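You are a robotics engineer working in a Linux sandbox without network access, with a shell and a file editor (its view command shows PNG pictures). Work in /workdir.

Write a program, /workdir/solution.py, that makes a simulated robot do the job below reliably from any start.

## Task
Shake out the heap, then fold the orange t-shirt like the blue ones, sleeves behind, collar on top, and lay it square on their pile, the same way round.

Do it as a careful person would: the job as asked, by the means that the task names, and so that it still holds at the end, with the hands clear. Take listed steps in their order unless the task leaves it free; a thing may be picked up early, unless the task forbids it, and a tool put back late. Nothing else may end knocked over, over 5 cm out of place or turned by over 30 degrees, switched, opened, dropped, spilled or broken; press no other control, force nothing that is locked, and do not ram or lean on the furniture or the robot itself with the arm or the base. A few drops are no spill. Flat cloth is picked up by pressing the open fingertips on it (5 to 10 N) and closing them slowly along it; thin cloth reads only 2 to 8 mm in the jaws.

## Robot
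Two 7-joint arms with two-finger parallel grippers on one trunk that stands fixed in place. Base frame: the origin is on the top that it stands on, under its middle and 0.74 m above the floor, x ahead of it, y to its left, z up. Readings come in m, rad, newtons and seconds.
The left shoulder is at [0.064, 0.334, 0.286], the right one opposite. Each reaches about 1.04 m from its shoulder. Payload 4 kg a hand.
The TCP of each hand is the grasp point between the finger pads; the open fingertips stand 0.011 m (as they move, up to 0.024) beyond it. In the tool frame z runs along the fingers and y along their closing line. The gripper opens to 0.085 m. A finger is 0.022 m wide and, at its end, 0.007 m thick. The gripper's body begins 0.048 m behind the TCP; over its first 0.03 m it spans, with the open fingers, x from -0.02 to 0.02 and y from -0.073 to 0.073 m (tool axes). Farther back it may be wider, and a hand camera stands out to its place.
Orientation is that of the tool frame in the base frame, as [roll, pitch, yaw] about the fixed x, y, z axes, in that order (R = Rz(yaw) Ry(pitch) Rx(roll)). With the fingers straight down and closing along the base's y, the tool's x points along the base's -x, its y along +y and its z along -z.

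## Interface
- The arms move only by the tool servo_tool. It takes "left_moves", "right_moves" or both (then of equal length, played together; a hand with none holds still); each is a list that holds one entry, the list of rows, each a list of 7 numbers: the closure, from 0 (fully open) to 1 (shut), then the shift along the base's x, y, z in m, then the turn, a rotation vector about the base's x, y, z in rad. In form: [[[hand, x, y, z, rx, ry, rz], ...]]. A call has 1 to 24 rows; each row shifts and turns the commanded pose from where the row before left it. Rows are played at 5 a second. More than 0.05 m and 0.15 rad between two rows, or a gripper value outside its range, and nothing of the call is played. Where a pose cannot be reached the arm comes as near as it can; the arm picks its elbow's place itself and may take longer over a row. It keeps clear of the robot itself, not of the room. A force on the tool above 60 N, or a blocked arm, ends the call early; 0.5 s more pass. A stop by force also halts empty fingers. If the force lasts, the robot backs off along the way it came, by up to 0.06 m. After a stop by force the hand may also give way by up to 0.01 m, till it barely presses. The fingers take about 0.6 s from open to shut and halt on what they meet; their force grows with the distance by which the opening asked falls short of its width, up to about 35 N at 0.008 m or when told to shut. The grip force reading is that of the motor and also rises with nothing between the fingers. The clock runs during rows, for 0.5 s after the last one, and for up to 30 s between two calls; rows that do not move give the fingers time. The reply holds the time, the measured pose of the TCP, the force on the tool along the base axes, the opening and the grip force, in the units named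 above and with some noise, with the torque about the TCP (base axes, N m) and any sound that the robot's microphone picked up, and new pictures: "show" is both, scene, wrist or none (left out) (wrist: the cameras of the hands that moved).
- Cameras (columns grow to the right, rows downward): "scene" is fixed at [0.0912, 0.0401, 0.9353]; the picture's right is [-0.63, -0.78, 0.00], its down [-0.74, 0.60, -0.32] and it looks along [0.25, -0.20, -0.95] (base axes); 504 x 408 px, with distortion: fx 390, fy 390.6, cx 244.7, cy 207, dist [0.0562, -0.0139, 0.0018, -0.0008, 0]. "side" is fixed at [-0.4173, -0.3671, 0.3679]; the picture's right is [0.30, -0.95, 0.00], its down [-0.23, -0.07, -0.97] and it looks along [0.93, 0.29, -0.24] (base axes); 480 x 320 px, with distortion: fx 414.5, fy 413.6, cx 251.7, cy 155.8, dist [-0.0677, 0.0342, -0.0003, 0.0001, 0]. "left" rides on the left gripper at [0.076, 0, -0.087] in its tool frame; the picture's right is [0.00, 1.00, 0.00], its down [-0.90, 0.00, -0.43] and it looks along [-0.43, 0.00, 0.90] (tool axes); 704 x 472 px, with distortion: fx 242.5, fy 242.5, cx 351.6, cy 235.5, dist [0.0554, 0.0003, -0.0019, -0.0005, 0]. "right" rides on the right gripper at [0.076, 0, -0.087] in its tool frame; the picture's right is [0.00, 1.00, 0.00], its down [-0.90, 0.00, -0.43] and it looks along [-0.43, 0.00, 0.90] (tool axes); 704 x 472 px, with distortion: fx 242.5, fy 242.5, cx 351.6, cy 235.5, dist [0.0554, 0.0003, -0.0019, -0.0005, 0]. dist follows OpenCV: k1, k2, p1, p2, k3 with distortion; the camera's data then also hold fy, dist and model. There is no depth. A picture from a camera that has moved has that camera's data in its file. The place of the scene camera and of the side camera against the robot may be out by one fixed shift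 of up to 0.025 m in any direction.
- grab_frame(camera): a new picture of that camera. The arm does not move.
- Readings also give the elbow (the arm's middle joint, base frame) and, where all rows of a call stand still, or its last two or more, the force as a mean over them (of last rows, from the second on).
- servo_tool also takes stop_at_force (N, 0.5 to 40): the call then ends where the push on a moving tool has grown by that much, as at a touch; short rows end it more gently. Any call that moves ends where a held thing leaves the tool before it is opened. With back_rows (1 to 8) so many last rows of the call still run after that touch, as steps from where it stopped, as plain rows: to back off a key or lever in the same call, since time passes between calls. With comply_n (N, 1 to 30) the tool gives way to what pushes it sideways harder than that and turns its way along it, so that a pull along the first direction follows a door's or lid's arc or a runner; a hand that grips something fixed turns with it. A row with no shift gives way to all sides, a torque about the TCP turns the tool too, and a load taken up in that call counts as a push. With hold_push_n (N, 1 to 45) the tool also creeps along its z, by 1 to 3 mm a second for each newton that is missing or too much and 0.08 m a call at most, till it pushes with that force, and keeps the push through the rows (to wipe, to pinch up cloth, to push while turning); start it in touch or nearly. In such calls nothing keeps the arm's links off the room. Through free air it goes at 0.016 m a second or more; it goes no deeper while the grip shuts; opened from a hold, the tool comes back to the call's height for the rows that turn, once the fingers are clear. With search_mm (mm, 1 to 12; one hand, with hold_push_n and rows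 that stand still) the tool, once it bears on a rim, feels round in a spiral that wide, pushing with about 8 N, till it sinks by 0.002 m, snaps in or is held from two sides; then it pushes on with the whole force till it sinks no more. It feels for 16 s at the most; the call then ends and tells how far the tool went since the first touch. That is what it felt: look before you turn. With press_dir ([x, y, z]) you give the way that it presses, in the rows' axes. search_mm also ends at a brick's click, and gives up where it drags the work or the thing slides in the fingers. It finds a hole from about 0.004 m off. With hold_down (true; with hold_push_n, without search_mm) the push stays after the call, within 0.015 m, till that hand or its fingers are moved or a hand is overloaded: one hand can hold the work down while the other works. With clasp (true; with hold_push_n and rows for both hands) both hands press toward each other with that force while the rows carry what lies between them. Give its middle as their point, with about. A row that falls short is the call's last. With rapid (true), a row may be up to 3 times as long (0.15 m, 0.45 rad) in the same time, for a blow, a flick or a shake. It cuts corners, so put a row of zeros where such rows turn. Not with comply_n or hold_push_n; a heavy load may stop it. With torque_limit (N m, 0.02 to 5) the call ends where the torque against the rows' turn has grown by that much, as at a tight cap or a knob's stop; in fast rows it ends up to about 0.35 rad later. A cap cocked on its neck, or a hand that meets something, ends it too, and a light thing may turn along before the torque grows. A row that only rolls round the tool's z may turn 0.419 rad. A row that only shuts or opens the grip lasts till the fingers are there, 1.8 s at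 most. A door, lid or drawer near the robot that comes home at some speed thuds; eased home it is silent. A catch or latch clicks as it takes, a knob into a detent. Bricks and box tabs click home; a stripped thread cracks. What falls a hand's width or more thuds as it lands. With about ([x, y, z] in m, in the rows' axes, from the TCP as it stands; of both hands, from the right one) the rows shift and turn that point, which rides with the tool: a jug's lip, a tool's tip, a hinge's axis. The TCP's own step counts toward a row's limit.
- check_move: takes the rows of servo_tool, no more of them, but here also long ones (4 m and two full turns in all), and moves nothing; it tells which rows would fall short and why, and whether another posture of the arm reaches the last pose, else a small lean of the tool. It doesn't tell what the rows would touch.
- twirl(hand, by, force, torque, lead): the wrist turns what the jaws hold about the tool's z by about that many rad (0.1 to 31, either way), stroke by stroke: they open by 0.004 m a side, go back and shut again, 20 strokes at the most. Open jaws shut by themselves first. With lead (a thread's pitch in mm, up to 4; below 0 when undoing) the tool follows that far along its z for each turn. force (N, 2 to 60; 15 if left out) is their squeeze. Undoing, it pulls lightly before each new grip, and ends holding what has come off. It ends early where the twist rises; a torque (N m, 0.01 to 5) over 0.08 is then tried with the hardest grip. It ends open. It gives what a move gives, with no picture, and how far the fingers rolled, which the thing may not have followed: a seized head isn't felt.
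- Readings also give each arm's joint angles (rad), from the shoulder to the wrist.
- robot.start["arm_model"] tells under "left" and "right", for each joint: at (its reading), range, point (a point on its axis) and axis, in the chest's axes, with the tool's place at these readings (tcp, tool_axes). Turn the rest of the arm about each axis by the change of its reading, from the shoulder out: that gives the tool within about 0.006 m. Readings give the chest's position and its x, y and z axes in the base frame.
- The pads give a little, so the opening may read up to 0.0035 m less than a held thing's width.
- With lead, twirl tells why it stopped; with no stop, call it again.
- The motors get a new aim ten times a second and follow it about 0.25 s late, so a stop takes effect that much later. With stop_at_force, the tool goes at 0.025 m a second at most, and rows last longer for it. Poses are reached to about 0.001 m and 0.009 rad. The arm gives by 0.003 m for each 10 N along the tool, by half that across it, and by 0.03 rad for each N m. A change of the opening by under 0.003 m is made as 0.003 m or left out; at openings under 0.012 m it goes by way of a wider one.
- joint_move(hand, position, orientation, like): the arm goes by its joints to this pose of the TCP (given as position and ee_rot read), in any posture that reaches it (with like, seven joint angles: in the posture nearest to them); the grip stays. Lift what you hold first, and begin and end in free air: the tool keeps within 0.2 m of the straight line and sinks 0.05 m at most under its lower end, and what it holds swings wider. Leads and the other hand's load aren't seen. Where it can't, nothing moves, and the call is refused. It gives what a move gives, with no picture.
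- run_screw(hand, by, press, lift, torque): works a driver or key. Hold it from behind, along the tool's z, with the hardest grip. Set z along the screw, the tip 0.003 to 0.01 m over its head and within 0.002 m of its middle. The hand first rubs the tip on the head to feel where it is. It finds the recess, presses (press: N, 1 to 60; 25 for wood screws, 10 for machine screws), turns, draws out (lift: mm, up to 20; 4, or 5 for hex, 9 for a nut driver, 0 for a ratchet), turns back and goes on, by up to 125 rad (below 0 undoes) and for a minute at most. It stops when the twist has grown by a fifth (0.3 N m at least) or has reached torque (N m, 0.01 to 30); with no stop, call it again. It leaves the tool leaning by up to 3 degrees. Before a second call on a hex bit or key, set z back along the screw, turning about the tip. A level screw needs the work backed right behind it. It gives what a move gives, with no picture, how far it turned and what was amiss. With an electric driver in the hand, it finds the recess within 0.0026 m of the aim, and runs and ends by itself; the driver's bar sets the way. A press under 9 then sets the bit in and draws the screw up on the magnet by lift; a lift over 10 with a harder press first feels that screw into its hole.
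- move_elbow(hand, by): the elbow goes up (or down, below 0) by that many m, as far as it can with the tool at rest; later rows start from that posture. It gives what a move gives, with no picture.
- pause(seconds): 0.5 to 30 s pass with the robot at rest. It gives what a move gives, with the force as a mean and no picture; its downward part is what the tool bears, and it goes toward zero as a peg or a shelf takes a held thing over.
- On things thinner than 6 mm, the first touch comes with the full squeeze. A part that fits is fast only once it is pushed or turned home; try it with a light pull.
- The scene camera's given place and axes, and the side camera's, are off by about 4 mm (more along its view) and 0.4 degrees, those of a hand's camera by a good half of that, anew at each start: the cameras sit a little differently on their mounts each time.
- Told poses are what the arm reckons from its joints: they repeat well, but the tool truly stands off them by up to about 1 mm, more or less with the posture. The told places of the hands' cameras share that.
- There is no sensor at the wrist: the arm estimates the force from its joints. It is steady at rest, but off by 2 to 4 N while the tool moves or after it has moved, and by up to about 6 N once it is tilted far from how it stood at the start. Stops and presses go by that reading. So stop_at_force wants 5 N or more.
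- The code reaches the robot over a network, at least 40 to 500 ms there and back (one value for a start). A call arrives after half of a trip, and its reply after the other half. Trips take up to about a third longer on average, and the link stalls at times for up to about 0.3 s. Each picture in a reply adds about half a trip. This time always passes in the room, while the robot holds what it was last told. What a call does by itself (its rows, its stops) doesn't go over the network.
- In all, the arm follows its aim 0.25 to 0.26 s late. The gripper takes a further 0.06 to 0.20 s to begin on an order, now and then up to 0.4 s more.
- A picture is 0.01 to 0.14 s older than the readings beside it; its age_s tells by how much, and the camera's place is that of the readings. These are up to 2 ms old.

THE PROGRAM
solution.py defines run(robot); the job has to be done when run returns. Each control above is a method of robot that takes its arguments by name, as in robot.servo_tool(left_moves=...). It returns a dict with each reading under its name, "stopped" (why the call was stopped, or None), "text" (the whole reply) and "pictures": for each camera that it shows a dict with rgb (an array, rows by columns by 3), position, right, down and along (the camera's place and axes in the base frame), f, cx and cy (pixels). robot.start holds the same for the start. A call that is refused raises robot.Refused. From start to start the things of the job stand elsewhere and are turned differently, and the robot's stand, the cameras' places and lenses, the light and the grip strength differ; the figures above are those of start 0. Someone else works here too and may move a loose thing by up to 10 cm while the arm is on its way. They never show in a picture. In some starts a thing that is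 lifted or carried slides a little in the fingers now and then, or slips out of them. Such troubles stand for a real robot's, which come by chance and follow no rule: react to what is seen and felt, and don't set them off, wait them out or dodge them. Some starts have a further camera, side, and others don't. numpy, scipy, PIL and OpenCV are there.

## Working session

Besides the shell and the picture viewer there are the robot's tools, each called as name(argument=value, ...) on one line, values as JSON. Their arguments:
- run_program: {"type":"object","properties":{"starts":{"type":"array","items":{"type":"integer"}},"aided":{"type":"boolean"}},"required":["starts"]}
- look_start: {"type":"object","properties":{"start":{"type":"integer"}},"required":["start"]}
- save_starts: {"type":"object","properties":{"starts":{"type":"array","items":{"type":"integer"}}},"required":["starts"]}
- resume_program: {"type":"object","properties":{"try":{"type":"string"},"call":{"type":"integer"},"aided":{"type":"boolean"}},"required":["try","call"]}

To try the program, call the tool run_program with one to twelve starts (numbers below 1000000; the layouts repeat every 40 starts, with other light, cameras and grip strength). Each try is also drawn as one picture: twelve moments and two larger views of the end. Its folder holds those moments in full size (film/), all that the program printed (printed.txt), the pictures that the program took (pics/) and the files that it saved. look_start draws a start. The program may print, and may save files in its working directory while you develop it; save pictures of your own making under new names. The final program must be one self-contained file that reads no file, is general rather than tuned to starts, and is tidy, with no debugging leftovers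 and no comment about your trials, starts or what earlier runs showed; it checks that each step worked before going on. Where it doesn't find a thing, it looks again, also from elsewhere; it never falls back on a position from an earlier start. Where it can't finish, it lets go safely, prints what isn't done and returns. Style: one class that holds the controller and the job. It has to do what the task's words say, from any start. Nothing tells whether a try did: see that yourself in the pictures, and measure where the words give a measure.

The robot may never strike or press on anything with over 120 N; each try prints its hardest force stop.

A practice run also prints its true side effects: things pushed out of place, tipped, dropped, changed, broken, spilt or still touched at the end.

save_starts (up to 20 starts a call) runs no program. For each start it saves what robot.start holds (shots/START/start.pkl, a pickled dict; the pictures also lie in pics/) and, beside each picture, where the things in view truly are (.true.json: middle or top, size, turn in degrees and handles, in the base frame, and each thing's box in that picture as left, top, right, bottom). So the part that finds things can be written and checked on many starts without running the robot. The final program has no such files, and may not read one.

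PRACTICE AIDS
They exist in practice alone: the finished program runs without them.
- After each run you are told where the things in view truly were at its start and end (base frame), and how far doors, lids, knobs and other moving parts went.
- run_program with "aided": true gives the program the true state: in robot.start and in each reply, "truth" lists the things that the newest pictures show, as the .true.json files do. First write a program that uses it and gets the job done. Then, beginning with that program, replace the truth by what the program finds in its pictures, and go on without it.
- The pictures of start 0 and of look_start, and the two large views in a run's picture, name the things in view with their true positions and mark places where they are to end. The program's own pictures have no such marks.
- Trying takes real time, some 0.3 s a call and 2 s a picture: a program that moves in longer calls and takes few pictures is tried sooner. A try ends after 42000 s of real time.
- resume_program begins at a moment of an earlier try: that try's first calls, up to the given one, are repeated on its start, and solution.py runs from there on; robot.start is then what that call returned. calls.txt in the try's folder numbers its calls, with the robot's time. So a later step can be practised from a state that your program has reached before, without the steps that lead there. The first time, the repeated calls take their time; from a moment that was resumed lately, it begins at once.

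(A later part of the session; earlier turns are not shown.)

View /workdir/runs/009_start1/film.png

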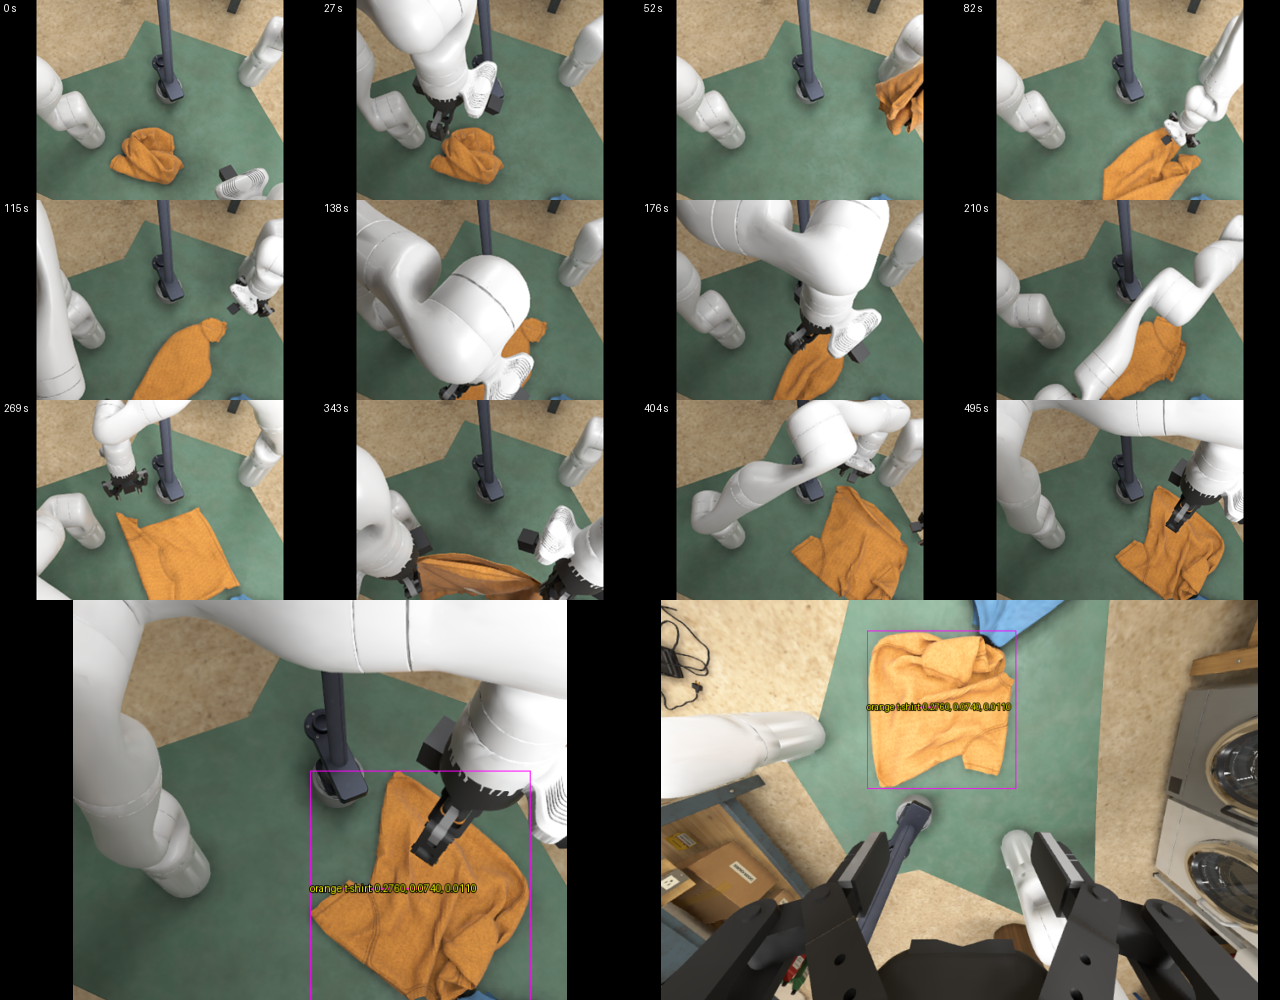

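```bash
cd /workdir; ls; wc -l dev/p/*.py; cat dev/p/1_head.py
```

```text
dev
pics
runs
shots
solution.py
start0
v
  225 dev/p/1_head.py
  234 dev/p/2_motion.py
  301 dev/p/3_vision.py
  155 dev/p/4_plan.py
  158 dev/p/5_hand.py
  252 dev/p/6_job.py
 1325 total
"""Shake out a heaped t-shirt, fold it like the ones on the pile and lay it on them.

The heap is drawn out by its ends, then laid down by the sleeves and by the hem till
it lies flat and face down. Its sides are folded in and its hem is folded up to the
shoulders. Taken by the fold, it is turned over as it is laid on the pile.
"""
import itertools
from collections import namedtuple

import cv2
import numpy as np
from numpy.linalg import norm
from scipy import ndimage
from scipy.spatial.distance import cdist
from scipy.spatial.transform import Rotation

# The arms. Lengths are in m and angles in rad, in the base frame.
HANDS = ("left", "right")
OTHER = {"left": "right", "right": "left"}
SIDE = {"left": 1, "right": -1}
SHOULDER = {hand: np.array([0.06, 0.33 * SIDE[hand], 0.2857]) for hand in HANDS}
UPPER_ARM, FOREARM, HAND = 0.4208, 0.3143, 0.3095
OPEN = 0.085
HELD = 0.0012
YAW_RANGE = 2.65
IMPOSSIBLE = 120
TIME_LIMIT = 1200

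# A pose is the TCP's place, the heading of the hand camera's side, the tilt of the
# wrist from the vertical as a vector along the table, and the opening of the jaws.
XY, XYZ, Z, YAW, LEAN, GAP = slice(0, 2), slice(0, 3), 2, 3, slice(4, 6), 6
LEANS = np.array([lean for lean in itertools.product(np.arange(-7, 8) * 0.13, repeat=2)
                  if norm(lean) < 0.95])

# Balls that cover a hand: towards its camera, across the jaws, towards the wrist, radius.
HAND_BALLS = np.array([
    (0, 0, 0, 0.018), (0, 0.03, 0.05, 0.026), (0, -0.03, 0.05, 0.026), (0, 0, 0.09, 0.042),
    (0, 0, 0.14, 0.042), (0, 0, 0.2, 0.04), (0, 0, 0.255, 0.043), (0, 0, 0.31, 0.058),
    (0.078, 0, 0.095, 0.025), (0.055, 0.022, 0.165, 0.028), (0.055, -0.022, 0.165, 0.028)])
ARM_RADII = np.r_[HAND_BALLS[:, 3], 0.046, 0.05, 0.056, 0.08, 0.058, 0.054, 0.05, 0.05]
IN_HAND, IN_UPPER_ARM = slice(0, len(HAND_BALLS)), slice(-3, None)

# Balls that cover the camera post and the foot of each arm: x, y, z, radius.
POST = np.array([(0, 0, 0.02, 0.046)]
                + [(x, 0, 0.09, 0.025) for x in np.arange(-0.09, 0.07, 0.0375)]
                + [(-0.28 * (z - 0.1), 0, z, 0.024) for z in np.arange(0.14, 0.85, 0.05)])
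FEET = np.array([(*SHOULDER[hand][XY], z, radius) for hand in HANDS
                 for z, radius in ((0.04, 0.05), (0.11, 0.05), (0.18, 0.05), (0.2857, 0.065))])
STAND = np.r_[POST, FEET]
UPRIGHTS = np.array([(0, 0), SHOULDER["left"][XY], SHOULDER["right"][XY]])

# The shirt lying flat, x across it and y from the hem to the collar.
HALF_WIDTH, LENGTH, STAR = 0.157, 0.42, np.array([0.0, 0.265])
HALF_OUTLINE = [(HALF_WIDTH, 0), (HALF_WIDTH, 0.255), (0.19, 0.248), (0.225, 0.335),
                (0.125, 0.385), (0.048, LENGTH), (0.02, 0.405)]
OUTLINE = np.array(HALF_OUTLINE + [(-x, y) for x, y in HALF_OUTLINE[::-1]])
CORNERS = np.array([(-HALF_WIDTH, 0), (HALF_WIDTH, 0)])
CUFFS = np.array([(-0.215, 0.315), (0.215, 0.315)])
FOLD_LINE = 0.091
PILE_HEIGHT = 0.042

# Pictures are redrawn as seen from above, on this grid.
CELL = 0.002
GRID = np.stack(np.meshgrid(np.arange(-0.2, 0.8, CELL), np.arange(-0.7, 0.7, CELL),
                            indexing="ij"), -1)
UPRIGHT_DISTANCE = norm(GRID[..., None, :] - UPRIGHTS, axis=-1).min(-1)

# A place to pinch and the heading from it out of the cloth. At a tip the jaws close
# across that heading. At an edge they close along it, and only the outer finger moves.
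Spot = namedtuple("Spot", "point out at_edge gap")
View = namedtuple("View", "rgb seen table orange blue white")
Cloth = namedtuple("Cloth", "mask points outline star view")
Pile = namedtuple("Pile", "centre collar size")
Shape = namedtuple("Shape", "match face_up corners cuffs")
Flat = namedtuple("Flat", "hem ahead share")
Plan = namedtuple("Plan", "cost spots grasps choice")

# Where hands end a drag, its direction, and 1 or -1 as the first point is left or right.
Lay = namedtuple("Lay", "end drag side")

# A way to hold the shirt and drag it down. It gives the distance between the hands, the
# length that hangs, how far the held tips point ahead, and the sides allowed with their
# costs. The rest is in the lay's axes, for side 1: the boxes that need free table (half
# width, front, rear, weight), and the pairs of points to be pinched later, by any hands
# (`pinches`) or by the left and the right one (`handed`).
Hold = namedtuple("Hold", "span drop splay sides boxes pinches handed")
BY_ONE_TIP = Hold(
    0.0, 0.46, 1.57, sides=((1, 0),),
    boxes=((0.05, -0.05, -0.3, 0.1), (0.05, -0.33, -0.47, 0.3)),
    pinches=(((0, 0), (0, -0.44)), ((0.04, 0), (0.04, -0.35)), ((-0.04, 0), (-0.04, -0.35))),
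    handed=())
BY_THE_ENDS = Hold(
    0.44, 0.27, 0.0, sides=((1, 0), (-1, 0)),
    boxes=((0.22, 0.01, -0.1, 0.03), (0.13, -0.14, -0.29, 0.05)),
    pinches=(((-0.21, -0.02), (0.1, -0.28)), ((-0.1, -0.28), (0.21, -0.02))), handed=())
BY_THE_SLEEVES = Hold(
    0.4, 0.3, 0.0, sides=((1, 0), (-1, 4)),
    boxes=((0.2, 0.01, -0.04, 0.02), (0.15, -0.08, -0.22, 0.03), (0.16, -0.27, -0.32, 0.2)),
    pinches=(), handed=(((-0.14, -0.29), (0.14, -0.29)),))
BY_THE_HEM = Hold(
    0.285, 0.4, 0.8, sides=((-1, 0),),
    boxes=((0.1, 0.02, -0.37, 0.3), (0.155, 0.02, -0.33, 0.06), (0.21, -0.25, -0.32, 0.02),
           (0.05, -0.395, -0.395, 0.3)),
    pinches=(((0.13, 0), (0.175, -0.28)), ((-0.13, 0), (-0.175, -0.28))),
    handed=(((-0.07, 0), (0.07, 0)), ((-0.07, -0.19), (0.07, -0.19)),
            ((-0.07, -0.35), (0.07, -0.35))))
TO_CHANGE_HANDS = Hold(
    0.285, 0.4, 0.8, sides=((1, 2), (-1, 0)),
    boxes=((0.15, 0.02, -0.08, 0.2), (0.15, -0.12, -0.3, 0.02), (0.05, -0.38, -0.38, 0.02)),
    pinches=(), handed=(((-0.14, 0), (0.14, 0)),))


class Setback(Exception):
    """A step did not have the effect that the next one needs."""


def wrap(angle):
    return (angle + np.pi) % (2 * np.pi) - np.pi


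def unit(vector):
    return vector / np.maximum(norm(vector, axis=-1, keepdims=True), 1e-9)


def heading(vector):
    return np.arctan2(vector[..., 1], vector[..., 0])


def bearing(line):
    """The heading of a line from the right hand to the left, with no jump unless they cross."""
    return np.pi / 2 + wrap(heading(line) - np.pi / 2)


def towards(angle):
    return np.stack([np.cos(angle), np.sin(angle)], -1)


def left_of(vector):
    return np.stack([-vector[..., 1], vector[..., 0]], -1)


def place(origin, ahead, points):
    """Base coordinates of points given as (to the right, ahead) from an origin."""
    points = np.asarray(points, float)
    return origin + points[..., 1:] * ahead - points[..., :1] * left_of(ahead)


def local(origin, ahead, points):
    """The inverse of place."""
    offset = points - origin
    return np.stack([-(offset * left_of(ahead)).sum(-1), (offset * ahead).sum(-1)], -1)


def excess(amount, scale):
    """A penalty for the part of an amount that lies above zero."""
    return (np.maximum(amount, 0) / scale) ** 2


def tangle(left, right):
    """A penalty for arms that come close, seen from above, with hands at these places."""
    shares = np.array([[0.4], [0.6], [0.8], [1]])
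    left, right = (SHOULDER[hand][XY] + shares * (at[..., None, :] - SHOULDER[hand][XY])
                   for hand, at in zip(HANDS, (left, right)))
    return excess(0.125 - norm(left[..., None, :] - right[..., None, :, :], axis=-1)
                  .min((-1, -2)), 0.02)


def lookup(image, points):
    """The values of an image on the grid at places on the table."""
    index = np.rint((points - GRID[0, 0]) / CELL).astype(int)
    index = np.clip(index, 0, np.array(GRID.shape[:2]) - 1)
    return image[index[..., 0], index[..., 1]]


def disc(radius):
    return cv2.getStructuringElement(cv2.MORPH_ELLIPSE, (2 * round(radius / CELL) + 1,) * 2)


def grown(mask, radius):
    return cv2.dilate(mask.astype(np.uint8), disc(radius)) > 0


def despeckled(mask, radius):
    return cv2.morphologyEx(mask.astype(np.uint8), cv2.MORPH_OPEN, disc(radius)) > 0


def largest(mask):
    labels, count = ndimage.label(mask)
    return labels == 1 + np.argmax(np.bincount(labels.ravel())[1:]) if count else mask


def hull(mask):
    filled = np.zeros(mask.shape, np.uint8)
    if mask.any():
        cv2.fillConvexPoly(filled, cv2.convexHull(cv2.findNonZero(mask.astype(np.uint8))), 1)
    return filled > 0


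def area(mask):
    return np.count_nonzero(mask) * CELL ** 2


def pose(xy, z, yaw=0.0, lean=(0, 0), gap=OPEN):
    return np.r_[xy, z, yaw, lean, gap]


def moved(start, xy=None, z=None, yaw=None, lean=None, gap=None):
    """A copy of a pose, or of many, with some parts replaced."""
    result = np.array(start, float)
    for part, value in ((XY, xy), (Z, z), (YAW, yaw), (LEAN, lean), (GAP, gap)):
        if value is not None:
            result[..., part] = value
    return result


def rotation(poses):
    yaw, lean = poses[..., YAW, None], poses[..., LEAN]
    tilt = Rotation.from_rotvec(np.concatenate([left_of(lean), 0 * yaw], -1))
    return tilt * Rotation.from_rotvec(yaw * [0, 0, 1]) * Rotation.from_rotvec([np.pi, 0, 0])


def fingertip(gap):
    """How far the fingertips stand beyond the TCP at an opening."""
    return np.sqrt(0.057 ** 2 - (gap / 2 - 0.006) ** 2) - 0.0327
```

```bash
cd /workdir; cat dev/p/2_motion.py
```

```text
class ShirtFolder:
    """Drives both arms through the job."""

    def __init__(self, robot):
        self.robot = robot
        self.reading = robot.start
        self.at = {hand: self.measured(hand) for hand in HANDS}
        self.random = np.random.default_rng(0)
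        self.tint = {}
        self.edge_distance = None
        self.pile = None
        self.places = {}
        self.centre = None
        self.shapes = self.folded_shapes()
        self.ease = {hand: self.ease_map(hand) for hand in HANDS}

    # The model of the arms

    @staticmethod
    def limbs(hand, poses):
        """The centres of the balls that cover an arm with its elbow up."""
        lean, yaw = poses[..., LEAN], poses[..., YAW]
        tilt = norm(lean, axis=-1, keepdims=True)
        up = np.concatenate([lean * np.sinc(tilt / np.pi), np.cos(tilt)], -1)
        out = np.stack([np.cos(yaw), np.sin(yaw), 0 * yaw], -1)
        out -= (out * up).sum(-1, keepdims=True) / (1 + up[..., 2:]) * (up + [0, 0, 1])
        axes = np.stack([out, np.cross(up, out), up], -2)
        wrist = poses[..., XYZ] + HAND * up
        reach = norm(wrist - SHOULDER[hand], axis=-1, keepdims=True)
        ray = (wrist - SHOULDER[hand]) / reach
        along = np.minimum((UPPER_ARM ** 2 - FOREARM ** 2 + reach ** 2) / (2 * reach), UPPER_ARM)
        elbow = (SHOULDER[hand] + ray * along
                 + unit([0, 0, 1] - ray * ray[..., 2:]) * np.sqrt(UPPER_ARM ** 2 - along ** 2))
        arm = ([wrist + (elbow - wrist) * share for share in (0.25, 0.5, 0.75, 1)]
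               + [elbow + (SHOULDER[hand] - elbow) * share for share in (0.2, 0.4, 0.6, 0.8)])
        return np.concatenate([poses[..., None, XYZ] + HAND_BALLS[:, :3] @ axes,
                               np.stack(arm, -2)], -2)

    def strain(self, hand, poses):
        """How near each pose brings an arm to its limits or to the robot's stand."""
        balls = self.limbs(hand, poses)
        tip, wrist, elbow = balls[:, 0], balls[:, 7], balls[:, -5]
        reach = norm(wrist - SHOULDER[hand], axis=1)
        bend = np.arccos(np.clip((unit(wrist - elbow) * unit(tip - wrist)).sum(1), -1, 1))
        arm = wrist[:, XY] - SHOULDER[hand][XY]
        twist = poses[:, YAW] - heading(arm)
        gaps = (cdist(balls.reshape(-1, 3), STAND[:, :3]).reshape(len(poses), -1, len(STAND))
                - ARM_RADII[:, None] - STAND[:, 3])
        own = (norm(balls[:, :4, None] - balls[:, None, IN_UPPER_ARM], axis=-1)
               - ARM_RADII[:4, None] - ARM_RADII[IN_UPPER_ARM])
        gap = np.min([gaps[:, IN_HAND].min((1, 2)), gaps[:, :, :len(POST)].min((1, 2)),
                      own.min((1, 2)), (balls[:, 3:, 2] - ARM_RADII[3:]).min(1)], 0)
        return (excess(0.265 - reach, 0.006) + excess(reach - 0.7, 0.008)
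                + excess(bend - 1.9, 0.04) + excess(abs(twist) - YAW_RANGE, 0.1)
                + excess(0.17 - norm(arm, axis=1), 0.02) + excess(abs(heading(arm)) - 1.7, 0.1)
                + excess(0.028 - gap, 0.007))

    def crowding(self, left, right):
        """How near the arms come to each other, for each pair of their poses."""
        distances = cdist(self.limbs("left", left).reshape(-1, 3),
                          self.limbs("right", right).reshape(-1, 3))
        gaps = (distances.reshape(len(left), len(ARM_RADII), len(right), -1)
                - ARM_RADII[:, None, None] - ARM_RADII)
        crossing = np.minimum(tangle(left[:, None, XY], right[:, XY]), 12)
        return excess(0.035 - gaps.min((1, 3)), 0.008) + crossing

    def ease_map(self, hand):
        """The least strain of a hand over the table, coarsely, at three heights."""
        places = GRID[::10, ::10].reshape(-1, 2)
        outward = unit(places - SHOULDER[hand][XY])
        poses = np.zeros((len(places), 7))
        maps = []
        for z in (0.03, 0.22, 0.42):
            costs = [3 * tilt ** 2 + self.strain(hand, moved(
                poses, places, z, heading(outward) + turn, outward * tilt))
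                for tilt in np.arange(-0.8, 0.7, 0.16) for turn in (-1.5, 1.5)]
            coarse = np.minimum(np.min(costs, 0), 30).reshape(GRID[::10, ::10].shape[:2])
            maps.append(ndimage.map_coordinates(
                coarse, np.indices(GRID.shape[:2]) / 10, order=1, mode="nearest"))
        return maps

    # Moving

    def measured(self, hand):
        place_now = np.array(self.reading[hand + "_position"], float)
        turn = Rotation.from_euler("xyz", self.reading[hand + "_ee_rot"])
        up = -turn.apply([0, 0, 1])
        lean = unit(up[XY]) * np.arccos(np.clip(up[Z], -1, 1))
        yaw = heading((Rotation.from_rotvec(np.r_[-left_of(lean), 0]) * turn).apply([1, 0, 0]))
        arm = heading(place_now + HAND * up - SHOULDER[hand])
        gap = 0.0 if self.reading[hand + "_grip_width"] < 0.012 else OPEN
        return pose(place_now[XY], place_now[Z], arm + wrap(yaw - arm), lean, gap)

    def holds(self, hand):
        return self.at[hand][GAP] == 0 and self.reading[hand + "_grip_width"] > HELD

    def route(self, ways, start=None, fixed_end=False):
        """Lean the hands along their ways so that the arms reach and keep clear.

        The leans given in the ways are wishes. Returns the cost and the new ways.
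        """
        start = start or self.at
        count = len(next(iter(ways.values())))
        options, costs = {}, {}
        for hand in HANDS:
            options[hand], costs[hand] = [start[hand][None]], [np.zeros(1)]
            for index in range(count):
                wish = ways[hand][index] if hand in ways else start[hand]
                if hand not in ways or (fixed_end and index == count - 1):
                    poses = wish[None]
                else:
                    poses = moved(np.tile(wish, (len(LEANS), 1)), lean=LEANS + wish[LEAN])
                cost = self.strain(hand, poses) + 3 * ((poses - wish) ** 2).sum(1)
                best = np.argsort(cost)[:14]
                options[hand].append(poses[best])
                costs[hand].append(cost[best])
        total, links = np.zeros(1), []
        for index in range(1, count + 1):
            left, right = (8 * cdist(options[hand][index][:, LEAN],
                                     options[hand][index - 1][:, LEAN]) ** 2 for hand in HANDS)
            steps = left[:, None, :, None] + right[None, :, None, :]
            steps = steps.reshape(-1, len(total)) + total
            here = (self.crowding(options["left"][index], options["right"][index])
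                    + costs["left"][index][:, None] + costs["right"][index])
            links.append(steps.argmin(1))
            total = steps.min(1) + here.ravel()
        state, chosen = total.argmin(), {hand: [] for hand in HANDS}
        for index in range(count, 0, -1):
            for hand, pick in zip(HANDS, divmod(state, len(options["right"][index]))):
                chosen[hand].insert(0, options[hand][index][pick])
            state = links[index - 1][state]
        return total.min() / np.sqrt(count), {hand: np.array(chosen[hand]) for hand in ways}

    def rows_along(self, ways, step=0.047):
        """The poses from the present ones through the ways, no more than a row apart."""
        turn = 0.42 if step > 0.05 else 0.14
        full = {hand: np.vstack([self.at[hand], way]) for hand, way in ways.items()}
        counts = 0
        for way in full.values():
            change = np.diff(way, axis=0)
            tilt = norm(change[:, LEAN], axis=1)
            swing = np.hypot(abs(change[:, YAW]) + 0.45 * tilt, tilt)
            counts = np.maximum(counts, np.maximum(norm(change[:, XYZ], axis=1) / step, swing / turn))
        times = np.concatenate([[0]] + [index + np.linspace(0, 1, int(count) + 2)[1:]
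                                        for index, count in enumerate(counts)])
        return {hand: np.stack([np.interp(times, np.arange(len(way)), column)
                                for column in way.T], 1) for hand, way in full.items()}

    def play(self, ways, step=0.047, **options):
        """Move hands through lists of poses. Returns why the robot stopped, if it did."""
        poses = self.rows_along(ways, step)
        if step > 0.05:
            options["rapid"] = True
        for first in range(0, len(next(iter(poses.values()))) - 1, 24):
            moves = {}
            for hand in ways:
                part = poses[hand][first:first + 25]
                turns = (rotation(part[1:]) * rotation(part[:-1]).inv()).as_rotvec()
                rows = np.c_[np.clip(1 - part[1:, GAP] / OPEN, 0, 1),
                             np.diff(part[:, XYZ], axis=0), turns]
                moves[hand + "_moves"] = [rows.tolist()]
                self.at[hand] = part[-1]
            self.reading = self.robot.servo_tool(**moves, **options)
            for hand in HANDS:
                self.take_stock(hand)
            if self.reading["stopped"]:
                return self.reading["stopped"]
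        return None

    def take_stock(self, hand):
        """Adopt the measured pose unless the commanded one is only loaded."""
        now, aim = self.measured(hand), self.at[hand]
        loaded = aim[GAP] == 0 or aim[Z] < 0.075
        if self.reading["stopped"] or not loaded or norm(now[XYZ] - aim[XYZ]) > 0.009:
            self.at[hand] = moved(now, gap=aim[GAP])

    def move(self, ways, **options):
        """Play ways that have to run to their end and must not lose what is held."""
        holding = [hand for hand in ways if self.holds(hand) and ways[hand][-1][GAP] == 0]
        stopped = self.play(ways, **options)
        if stopped:
            raise Setback(stopped)
        if not all(self.holds(hand) for hand in holding):
            raise Setback("the shirt slipped from the fingers")

    def travel(self, goals, fixed_end=True):
        """Bring empty hands to poses by the least strained of a few arcs."""
        plans = []
        for height, leader in itertools.product((0.17, 0.33), (None, *goals)):
            if leader and len(goals) == 1:
                continue
            ways = {}
            for hand, goal in goals.items():
                start, shoulder = self.at[hand], SHOULDER[hand][XY]
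                ends = np.array([start[XY], goal[XY]]) - shoulder
                shares = np.linspace(0, 1, 7)
                if leader:
                    shares = np.clip(np.linspace(0, 1.6, 10) - 0.6 * (hand != leader), 0, 1)
                way = start + shares[:, None] * (goal - start)
                way[:, XY] = shoulder + (np.interp(shares, (0, 1), norm(ends, axis=1))[:, None]
                                         * towards(np.interp(shares, (0, 1), heading(ends))))
                way[:, Z] = np.maximum(way[:, Z], height)
                way[:, GAP] = goal[GAP]
                ways[hand] = np.vstack([way, goal])
            cost, ways = self.route(ways, fixed_end=fixed_end)
            plans.append((cost + height + 0.5 * bool(leader), ways))
            if cost < 2:
                break
        self.move(min(plans, key=lambda plan: plan[0])[1], step=0.11)

    def square_elbow(self, hand):
        """Undo the drift of an elbow from its upright plane, which the model assumes."""
        if abs(self.reading[hand + "_joint angles"][2]) < 0.3:
            return
        here = self.at[hand]
        balls = self.limbs(hand, here) - SHOULDER[hand]
        arm = heading(balls[7])
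        upper, fore, tool = (np.arctan2(link[XY] @ towards(arm), link[Z]) for link in
                             (balls[-5], balls[7] - balls[-5], balls[0] - balls[7]))
        like = [-SIDE[hand] * arm, upper, 0, wrap(fore - upper), 0, wrap(tool - fore),
                SIDE[hand] * (arm - here[YAW])]
        try:
            self.reading = self.robot.joint_move(
                hand=hand, position=here[XYZ].tolist(), like=[float(q) for q in like],
                orientation=rotation(here).as_euler("xyz").tolist())
        except self.robot.Refused:
            return
        self.at[hand] = moved(self.measured(hand), gap=here[GAP])

    @staticmethod
    def parked(hand):
        return pose((0.36, 0.5 * SIDE[hand]), 0.33)
```

```bash
cd /workdir; cat dev/p/3_vision.py
```

```text
    # Seeing

    def view(self, camera, height=None):
        """Take a picture, redraw it from above and sort its colours."""
        picture = self.robot.grab_frame(camera=camera)["pictures"][camera]
        eye = np.array(picture["position"], float)
        level = self.ground(GRID) + 0.005 if height is None else np.full(GRID.shape[:2], height)
        rays = np.dstack([GRID, level]) - eye
        x, y, depth = (rays @ np.array(picture[axis]) for axis in ("right", "down", "along"))
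        x, y = x / np.maximum(depth, 0.01), y / np.maximum(depth, 0.01)
        k1, k2, p1, p2, k3 = picture.get("dist", np.zeros(5))
        r2 = np.minimum(x * x + y * y, 4)
        scale = 1 + r2 * (k1 + r2 * (k2 + r2 * k3))
        column = (x * scale + 2 * p1 * x * y + p2 * (r2 + 2 * x * x)) * picture["f"] + picture["cx"]
        row = ((y * scale + 2 * p2 * x * y + p1 * (r2 + 2 * y * y))
               * picture.get("fy", picture["f"]) + picture["cy"])
        rows, columns = picture["rgb"].shape[:2]
        seen = (r2 < 4) & (column > 2) & (column < columns - 3) & (row > 2) & (row < rows - 3)
        seen &= ~self.hidden(camera, eye, rays[::4, ::4])
        if height is None:
            for z in (PILE_HEIGHT / 2, PILE_HEIGHT):
                passes = eye[XY] + rays[..., XY] * (z - eye[Z]) / rays[..., 2:]
                seen &= (level > z) | (self.pile_distance(passes) > -0.003)
        rgb = cv2.remap(picture["rgb"], column.astype(np.float32), row.astype(np.float32),
                        cv2.INTER_LINEAR)

        shade = np.log(cv2.GaussianBlur(rgb, (3, 3), 0) + 8.0)
        colour = np.dstack([shade[..., 0] - shade[..., 1], shade[..., 2] - shade[..., 1],
                            shade[..., 1]])
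        green = seen & (colour[..., 0] < -0.06) & (colour[..., 1] < 0.02) & (shade[..., 1] > 4)
        if green.sum() < 500:
            green = np.ones_like(seen)
        tint = self.tint.setdefault(camera, np.median(colour[green][:, :2], 0))
        red, blue, light = np.moveaxis(colour - [*tint, np.median(colour[green][:, 2])], -1, 0)
        warmth = red - blue
        seen &= ~grown(despeckled((light < -0.6) & (abs(warmth) < 0.3), 0.004), 0.004)
        return View(rgb, seen, table=seen & (abs(red) < 0.11) & (abs(blue) < 0.11),
                    orange=seen & (warmth > 0.42), blue=seen & (warmth < -0.2),
                    white=seen & (abs(warmth) <= 0.42) & (red > 0.08) & (light > 0.2))

    def hidden(self, camera, eye, rays):
        """The cells that the robot hides from a camera."""
        balls = [STAND]
        for hand in HANDS:
            arm = np.c_[self.limbs(hand, self.at[hand]), ARM_RADII]
            balls.append(arm[len(HAND_BALLS):] if hand == camera else arm)
        balls = np.concatenate(balls)
        offsets = balls[:, :3] - eye
        along = unit(rays) @ offsets.T
        blocked = (along > 0) & ((offsets ** 2).sum(1) - along ** 2 < balls[:, 3] ** 2)
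        return np.kron(blocked.any(-1), np.ones((4, 4), bool))

    def hold_camera_over(self, centre, points=None, height=0.55):
        """Bring a hand's camera over a place and park the other hand. Returns the hand."""
        choices = []
        for hand, turn, tilt, drop in itertools.product(
                HANDS, np.arange(-1.5, 1.6, 0.5), (0, 0.2), (0, 0.05, 0.1, 0.15)):
            yaw = heading(centre - SHOULDER[hand][XY]) + turn
            ahead = towards(yaw)
            goal = pose(centre + ahead * ((height - drop) * np.tan(0.13 - tilt) - 0.076 + 0.087 * tilt),
                        height - drop - 0.087 - 0.076 * tilt, yaw, -ahead * tilt)
            depth = 0 if points is None else np.ptp(points @ ahead)
            cost = (self.strain(hand, goal[None])[0] + 12 * drop + 3 * tilt + 8 * depth
                    + 0.3 * abs(turn) + self.tangle_with_parked(hand, goal))
            choices.append((cost, hand, goal))
        _, hand, goal = min(choices, key=lambda choice: choice[0])
        self.travel({hand: goal, OTHER[hand]: self.parked(OTHER[hand])})
        for each in HANDS:
            self.square_elbow(each)
        self.play({hand: [self.at[hand]]})
        return hand

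    def tangle_with_parked(self, hand, goal):
        poses = {hand: goal, OTHER[hand]: self.parked(OTHER[hand])}
        return self.crowding(poses["left"][None], poses["right"][None])[0, 0]

    def survey(self):
        """Find the table top, the heap and the pile."""
        for reach, spread in ((0.38, 0.28), (0.3, 0.2), (0.42, 0.4)):
            self.travel({hand: pose((reach, spread * SIDE[hand]), 0.44) for hand in HANDS})
            self.play({"left": [self.at["left"]]})
            views = [self.view(hand, 0.0) for hand in HANDS]
            self.travel({hand: self.parked(hand) for hand in HANDS})
            views.append(self.view("scene", 0.0))
            parts = [largest(despeckled(view.table, 0.012)) for view in views]
            top = hull(np.any(parts, 0) | (norm(GRID, axis=-1) < 0.06))
            self.edge_distance = CELL * (ndimage.distance_transform_edt(top)
                                         - ndimage.distance_transform_edt(~top))
            heap, pile = (max((largest(despeckled(getattr(view, colour) & top, 0.006))
                               for view in views), key=area) for colour in ("orange", "blue"))
            if area(heap) > 0.003 and area(pile) > 0.003:
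                self.centre = GRID[heap].mean(0)
                self.find_pile(GRID[pile].mean(0))
                return
        raise Setback("the heap or the pile is not to be seen")

    def find_pile(self, near):
        """Measure the pile from straight above. Its print lies at the end of the fold."""
        for _ in range(3):
            view = self.view(self.hold_camera_over(near, height=0.48), PILE_HEIGHT - 0.006)
            blue = self.blue_mask(view)
            if area(blue) < 0.003:
                continue
            centre, sides, angle = cv2.minAreaRect(GRID[blue].astype(np.float32))
            centre, offset = np.array(centre), norm(centre - near)
            near = centre
            star = largest(despeckled(view.white & hull(blue), 0.004))
            if offset < 0.04 and star.any() and 0.16 < min(sides) and max(sides) < 0.28:
                collar = towards(np.radians(angle + 90 * (sides[1] > sides[0])))
                collar *= np.sign(collar @ (centre - GRID[star].mean(0)))
                self.pile = Pile(centre, collar, np.sort(sides))
                self.places.clear()
                return
        raise Setback("the pile could not be measured")

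    def pile_distance(self, points):
        """How far points lie outside the pile; negative on it."""
        if self.pile is None:
            return np.ones(points.shape[:-1])
        beyond = abs(local(self.pile.centre, self.pile.collar, points)) - self.pile.size / 2
        return norm(np.maximum(beyond, 0), axis=-1) + np.minimum(beyond.max(-1), 0)

    def ground(self, points):
        return PILE_HEIGHT * (self.pile_distance(points) < 0)

    def shirt_mask(self, view):
        """The shirt, and its print if that shows."""
        orange = despeckled(view.orange & (self.edge_distance > -0.004), 0.002)
        labels, count = ndimage.label(despeckled(view.white & hull(largest(orange)), 0.002))
        star = np.zeros_like(orange)
        for label in range(1, count + 1):
            patch = labels == label
            rim = grown(patch, 0.008) & ~grown(patch, 0.002)
            if rim.any() and orange[rim].mean() > 0.4 and view.blue[rim].mean() < 0.08:
                star |= patch
        mask = largest(orange | (grown(star, 0.004) & hull(largest(orange))))
        return ndimage.binary_fill_holes(mask), star

    def look(self, expected=None, height=None):
        """Find the shirt, from more than one place if a part of it is out of sight."""
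        centre = self.centre if expected is None else expected.mean(0)
        merged = None
        for attempt in range(5):
            view = self.view(self.hold_camera_over(centre, expected), height)
            if self.pile_has_moved(view):
                self.find_pile(GRID[self.blue_mask(view)].mean(0))
                view = self.view(self.hold_camera_over(centre, expected), height)
            if merged is not None:
                fill = view.seen & ~merged.seen
                view = View(np.where(fill[..., None], view.rgb, merged.rgb),
                            *(np.where(fill, new, old) for new, old in zip(view[1:], merged[1:])))
            mask, star = self.shirt_mask(view)
            if area(mask) < 0.004:
                merged, expected = None, None
                centre = np.array([0.28, 0.2 * (attempt % 3 - 1)])
                continue
            unseen = grown(mask, 0.006) & ~view.seen & (UPRIGHT_DISTANCE > 0.09)
            self.centre = GRID[mask].mean(0)
            if merged is not None or (area(unseen) < 2e-4 and norm(self.centre - centre) < 0.1):
                outline = GRID[mask & ~ndimage.binary_erosion(mask)]
                return Cloth(mask, GRID[mask], outline, star, view)
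            if norm(self.centre - centre) < 0.1:
                merged, centre = view, (GRID[unseen].mean(0) + self.centre) / 2
            else:
                centre = self.centre
        raise Setback("the shirt is not to be seen")

    def blue_mask(self, view):
        return largest(despeckled(view.blue & (self.edge_distance > 0), 0.004))

    def pile_has_moved(self, view):
        distance = self.pile_distance(GRID)
        return (area(self.blue_mask(view) & (distance > 0.045)) > 0.001
                or area(despeckled(view.table & (distance < -0.012), 0.004)) > 0.001)

    def still_there(self, cloth, hand, point):
        """Whether a hovering hand sees the shirt and the pile as they lay before."""
        view = self.view(hand)
        near = view.seen & cloth.view.seen & (norm(GRID - point, axis=-1) < 0.07)
        missing = near & ~grown(~cloth.mask, 0.014) & view.table
        extra = near & ~grown(cloth.mask, 0.04) & view.orange & (self.edge_distance > 0.01)
        return area(missing | extra) < 0.0006 and not self.pile_has_moved(view)

    # Recognising how the shirt lies

    @staticmethod
    def thumbnail(mask, spot, ahead):
        """A coarse picture of a mask around a cell, with a direction upward."""
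        axes = 4 * np.array([-left_of(ahead), ahead])[:, ::-1].T
        warp = np.c_[axes, np.array(spot)[::-1] - axes @ [39.5, 39.5]]
        flags = cv2.INTER_LINEAR | cv2.WARP_INVERSE_MAP
        soft = cv2.blur(mask.astype(np.float32), (5, 5))
        return cv2.warpAffine(soft, warp, (80, 80), flags=flags).ravel()

    def folded_shapes(self):
        """The outlines of the shirt folded once, along any line, and where that line is."""
        pictures, layouts = [], []
        for normal in towards(np.radians(np.arange(0, 360, 5))):
            extent = (OUTLINE @ normal).max()
            for flap in np.arange(0, extent - normal @ (0, LENGTH / 2), 0.015):
                origin = normal * (extent - flap)
                outline = local(origin, normal, OUTLINE) / CELL
                picture = np.zeros((280, 480), np.uint8)
                for mirror in (1, -1):
                    cells = outline * (-1, mirror) + (240, 280)
                    cv2.fillPoly(picture, [np.int32(cells * 16)], 1, shift=4)
                moments = cv2.moments(picture)
                row, column = np.array([moments["m01"], moments["m10"]]) / moments["m00"]
                pictures.append(self.thumbnail(picture, (row, column), np.array([1.0, 0.0])))
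                layouts.append((origin, normal, np.array([240 - column, row - 280]) * CELL))
        return np.array(pictures), layouts

    def recognise(self, cloth, drag):
        """Match the shirt, just laid down along a direction, to one folded once.

        Its corners and cuffs, left before right as seen from above, are None where they
        are covered, and so is the face that is up where the flap may cover the print.
        """
        pictures, layouts = self.shapes
        centre = cloth.points.mean(0)
        aheads = towards(heading(drag) + np.radians(np.arange(-20, 21, 2.5)))
        seen = np.array([self.thumbnail(cloth.mask, (centre - GRID[0, 0]) / CELL, ahead)
                         for ahead in aheads])
        common = pictures @ seen.T
        match = common / ((pictures ** 2).sum(1)[:, None] + (seen ** 2).sum(1) - common)
        starred = area(cloth.star) > 0.0003
        if starred:
            stars = np.array([self.folded(layout, STAR) for layout in layouts])
            found = local(centre, aheads, GRID[cloth.star].mean(0))
            match -= np.maximum(cdist(stars, found) - 0.045, 0)
        index, turn = np.unravel_index(match.argmax(), match.shape)
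        origin, normal, _ = layout = layouts[index]

        def at(point):
            return place(centre, aheads[turn], self.folded(layout, point))

        def covered(point):
            twin = point - 2 * ((point - origin) @ normal) * normal
            return cv2.pointPolygonTest(OUTLINE.astype(np.float32), tuple(twin), True)

        def landmark(point):
            if covered(point) > 0.028:
                return None
            inside = point + 0.06 * unit(np.array([0, 0.23]) - point)
            outward = unit(at(point) - at(inside))
            return self.tip_near(cloth, at(point), outward)

        face_up = None if covered(STAR) > 0 else False
        if starred:
            face_up = bool((STAR - origin) @ normal < 0.02)
        return Shape(match[index, turn], face_up, [landmark(point) for point in CORNERS],
                     [landmark(point) for point in CUFFS])

    @staticmethod
    def folded(layout, points):
        """Where points of the flat shirt come to lie, from the middle of the folded one."""
        origin, normal, middle = layout
        points = local(origin, normal, points)
        points[..., 1] = -abs(points[..., 1])
        return points - middle

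    @staticmethod
    def tip_near(cloth, point, outward):
        """The point of the outline that sticks out farthest near a place, if there is one."""
        near = cloth.outline[norm(cloth.outline - point, axis=1) < 0.055]
        return near[np.argmax(near @ outward)] if len(near) else None

    def fit_flat(self, cloth, collar):
        """Bend the outline of the flat shirt onto the one seen.

        Returns the middle of the hem, the direction to the collar and the share of
        the outline, sleeves aside, that is where it should be.
        """
        samples = np.concatenate([
            np.linspace(a, b, int(norm(b - a) / 0.006), endpoint=False)
            for a, b in zip(OUTLINE, np.roll(OUTLINE, -1, 0))])
        x, y = abs(samples[:, 0]), samples[:, 1]
        samples = samples[(y < 0.22) | (x < 0.115)]

        def basis(points):
            x, y = points[:, 0], points[:, 1] - LENGTH / 2
            return np.c_[np.ones_like(x), x, y, 5 * x * y, 5 * y * y]

        start = place(cloth.points.mean(0), collar, samples - (0, 0.21))
        rigid = np.linalg.lstsq(basis(samples), start, rcond=None)[0]
        terms, stiffness = rigid, np.diag([0, 0.02, 0.02, 0.05, 0.05])
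        for reach in np.geomspace(0.04, 0.008, 40):
            guess = basis(samples) @ terms
            distances = cdist(guess, cloth.outline)
            nearest, miss = cloth.outline[distances.argmin(1)], distances.min(1)
            visible = (lookup(self.edge_distance, guess) > 0.004) & lookup(cloth.view.seen, guess)
            weighted = basis(samples).T * visible / (1 + (miss / reach) ** 4)
            prior = terms * [[1], [1], [1], [0], [0]]
            terms = np.linalg.solve(weighted @ basis(samples) + stiffness,
                                    weighted @ nearest + stiffness @ prior)
        hem, waist, neck = basis(np.array([(0, 0), (0, 0.13), (0, LENGTH)])) @ terms
        ahead = unit(neck - waist)
        sizes = norm(terms[1:3], axis=1)
        share = np.mean(miss[visible] < 0.012) * (0.9 < sizes.min() and sizes.max() < 1.1)
        return Flat(neck + ahead * ((hem - neck) @ ahead), ahead, share)
```

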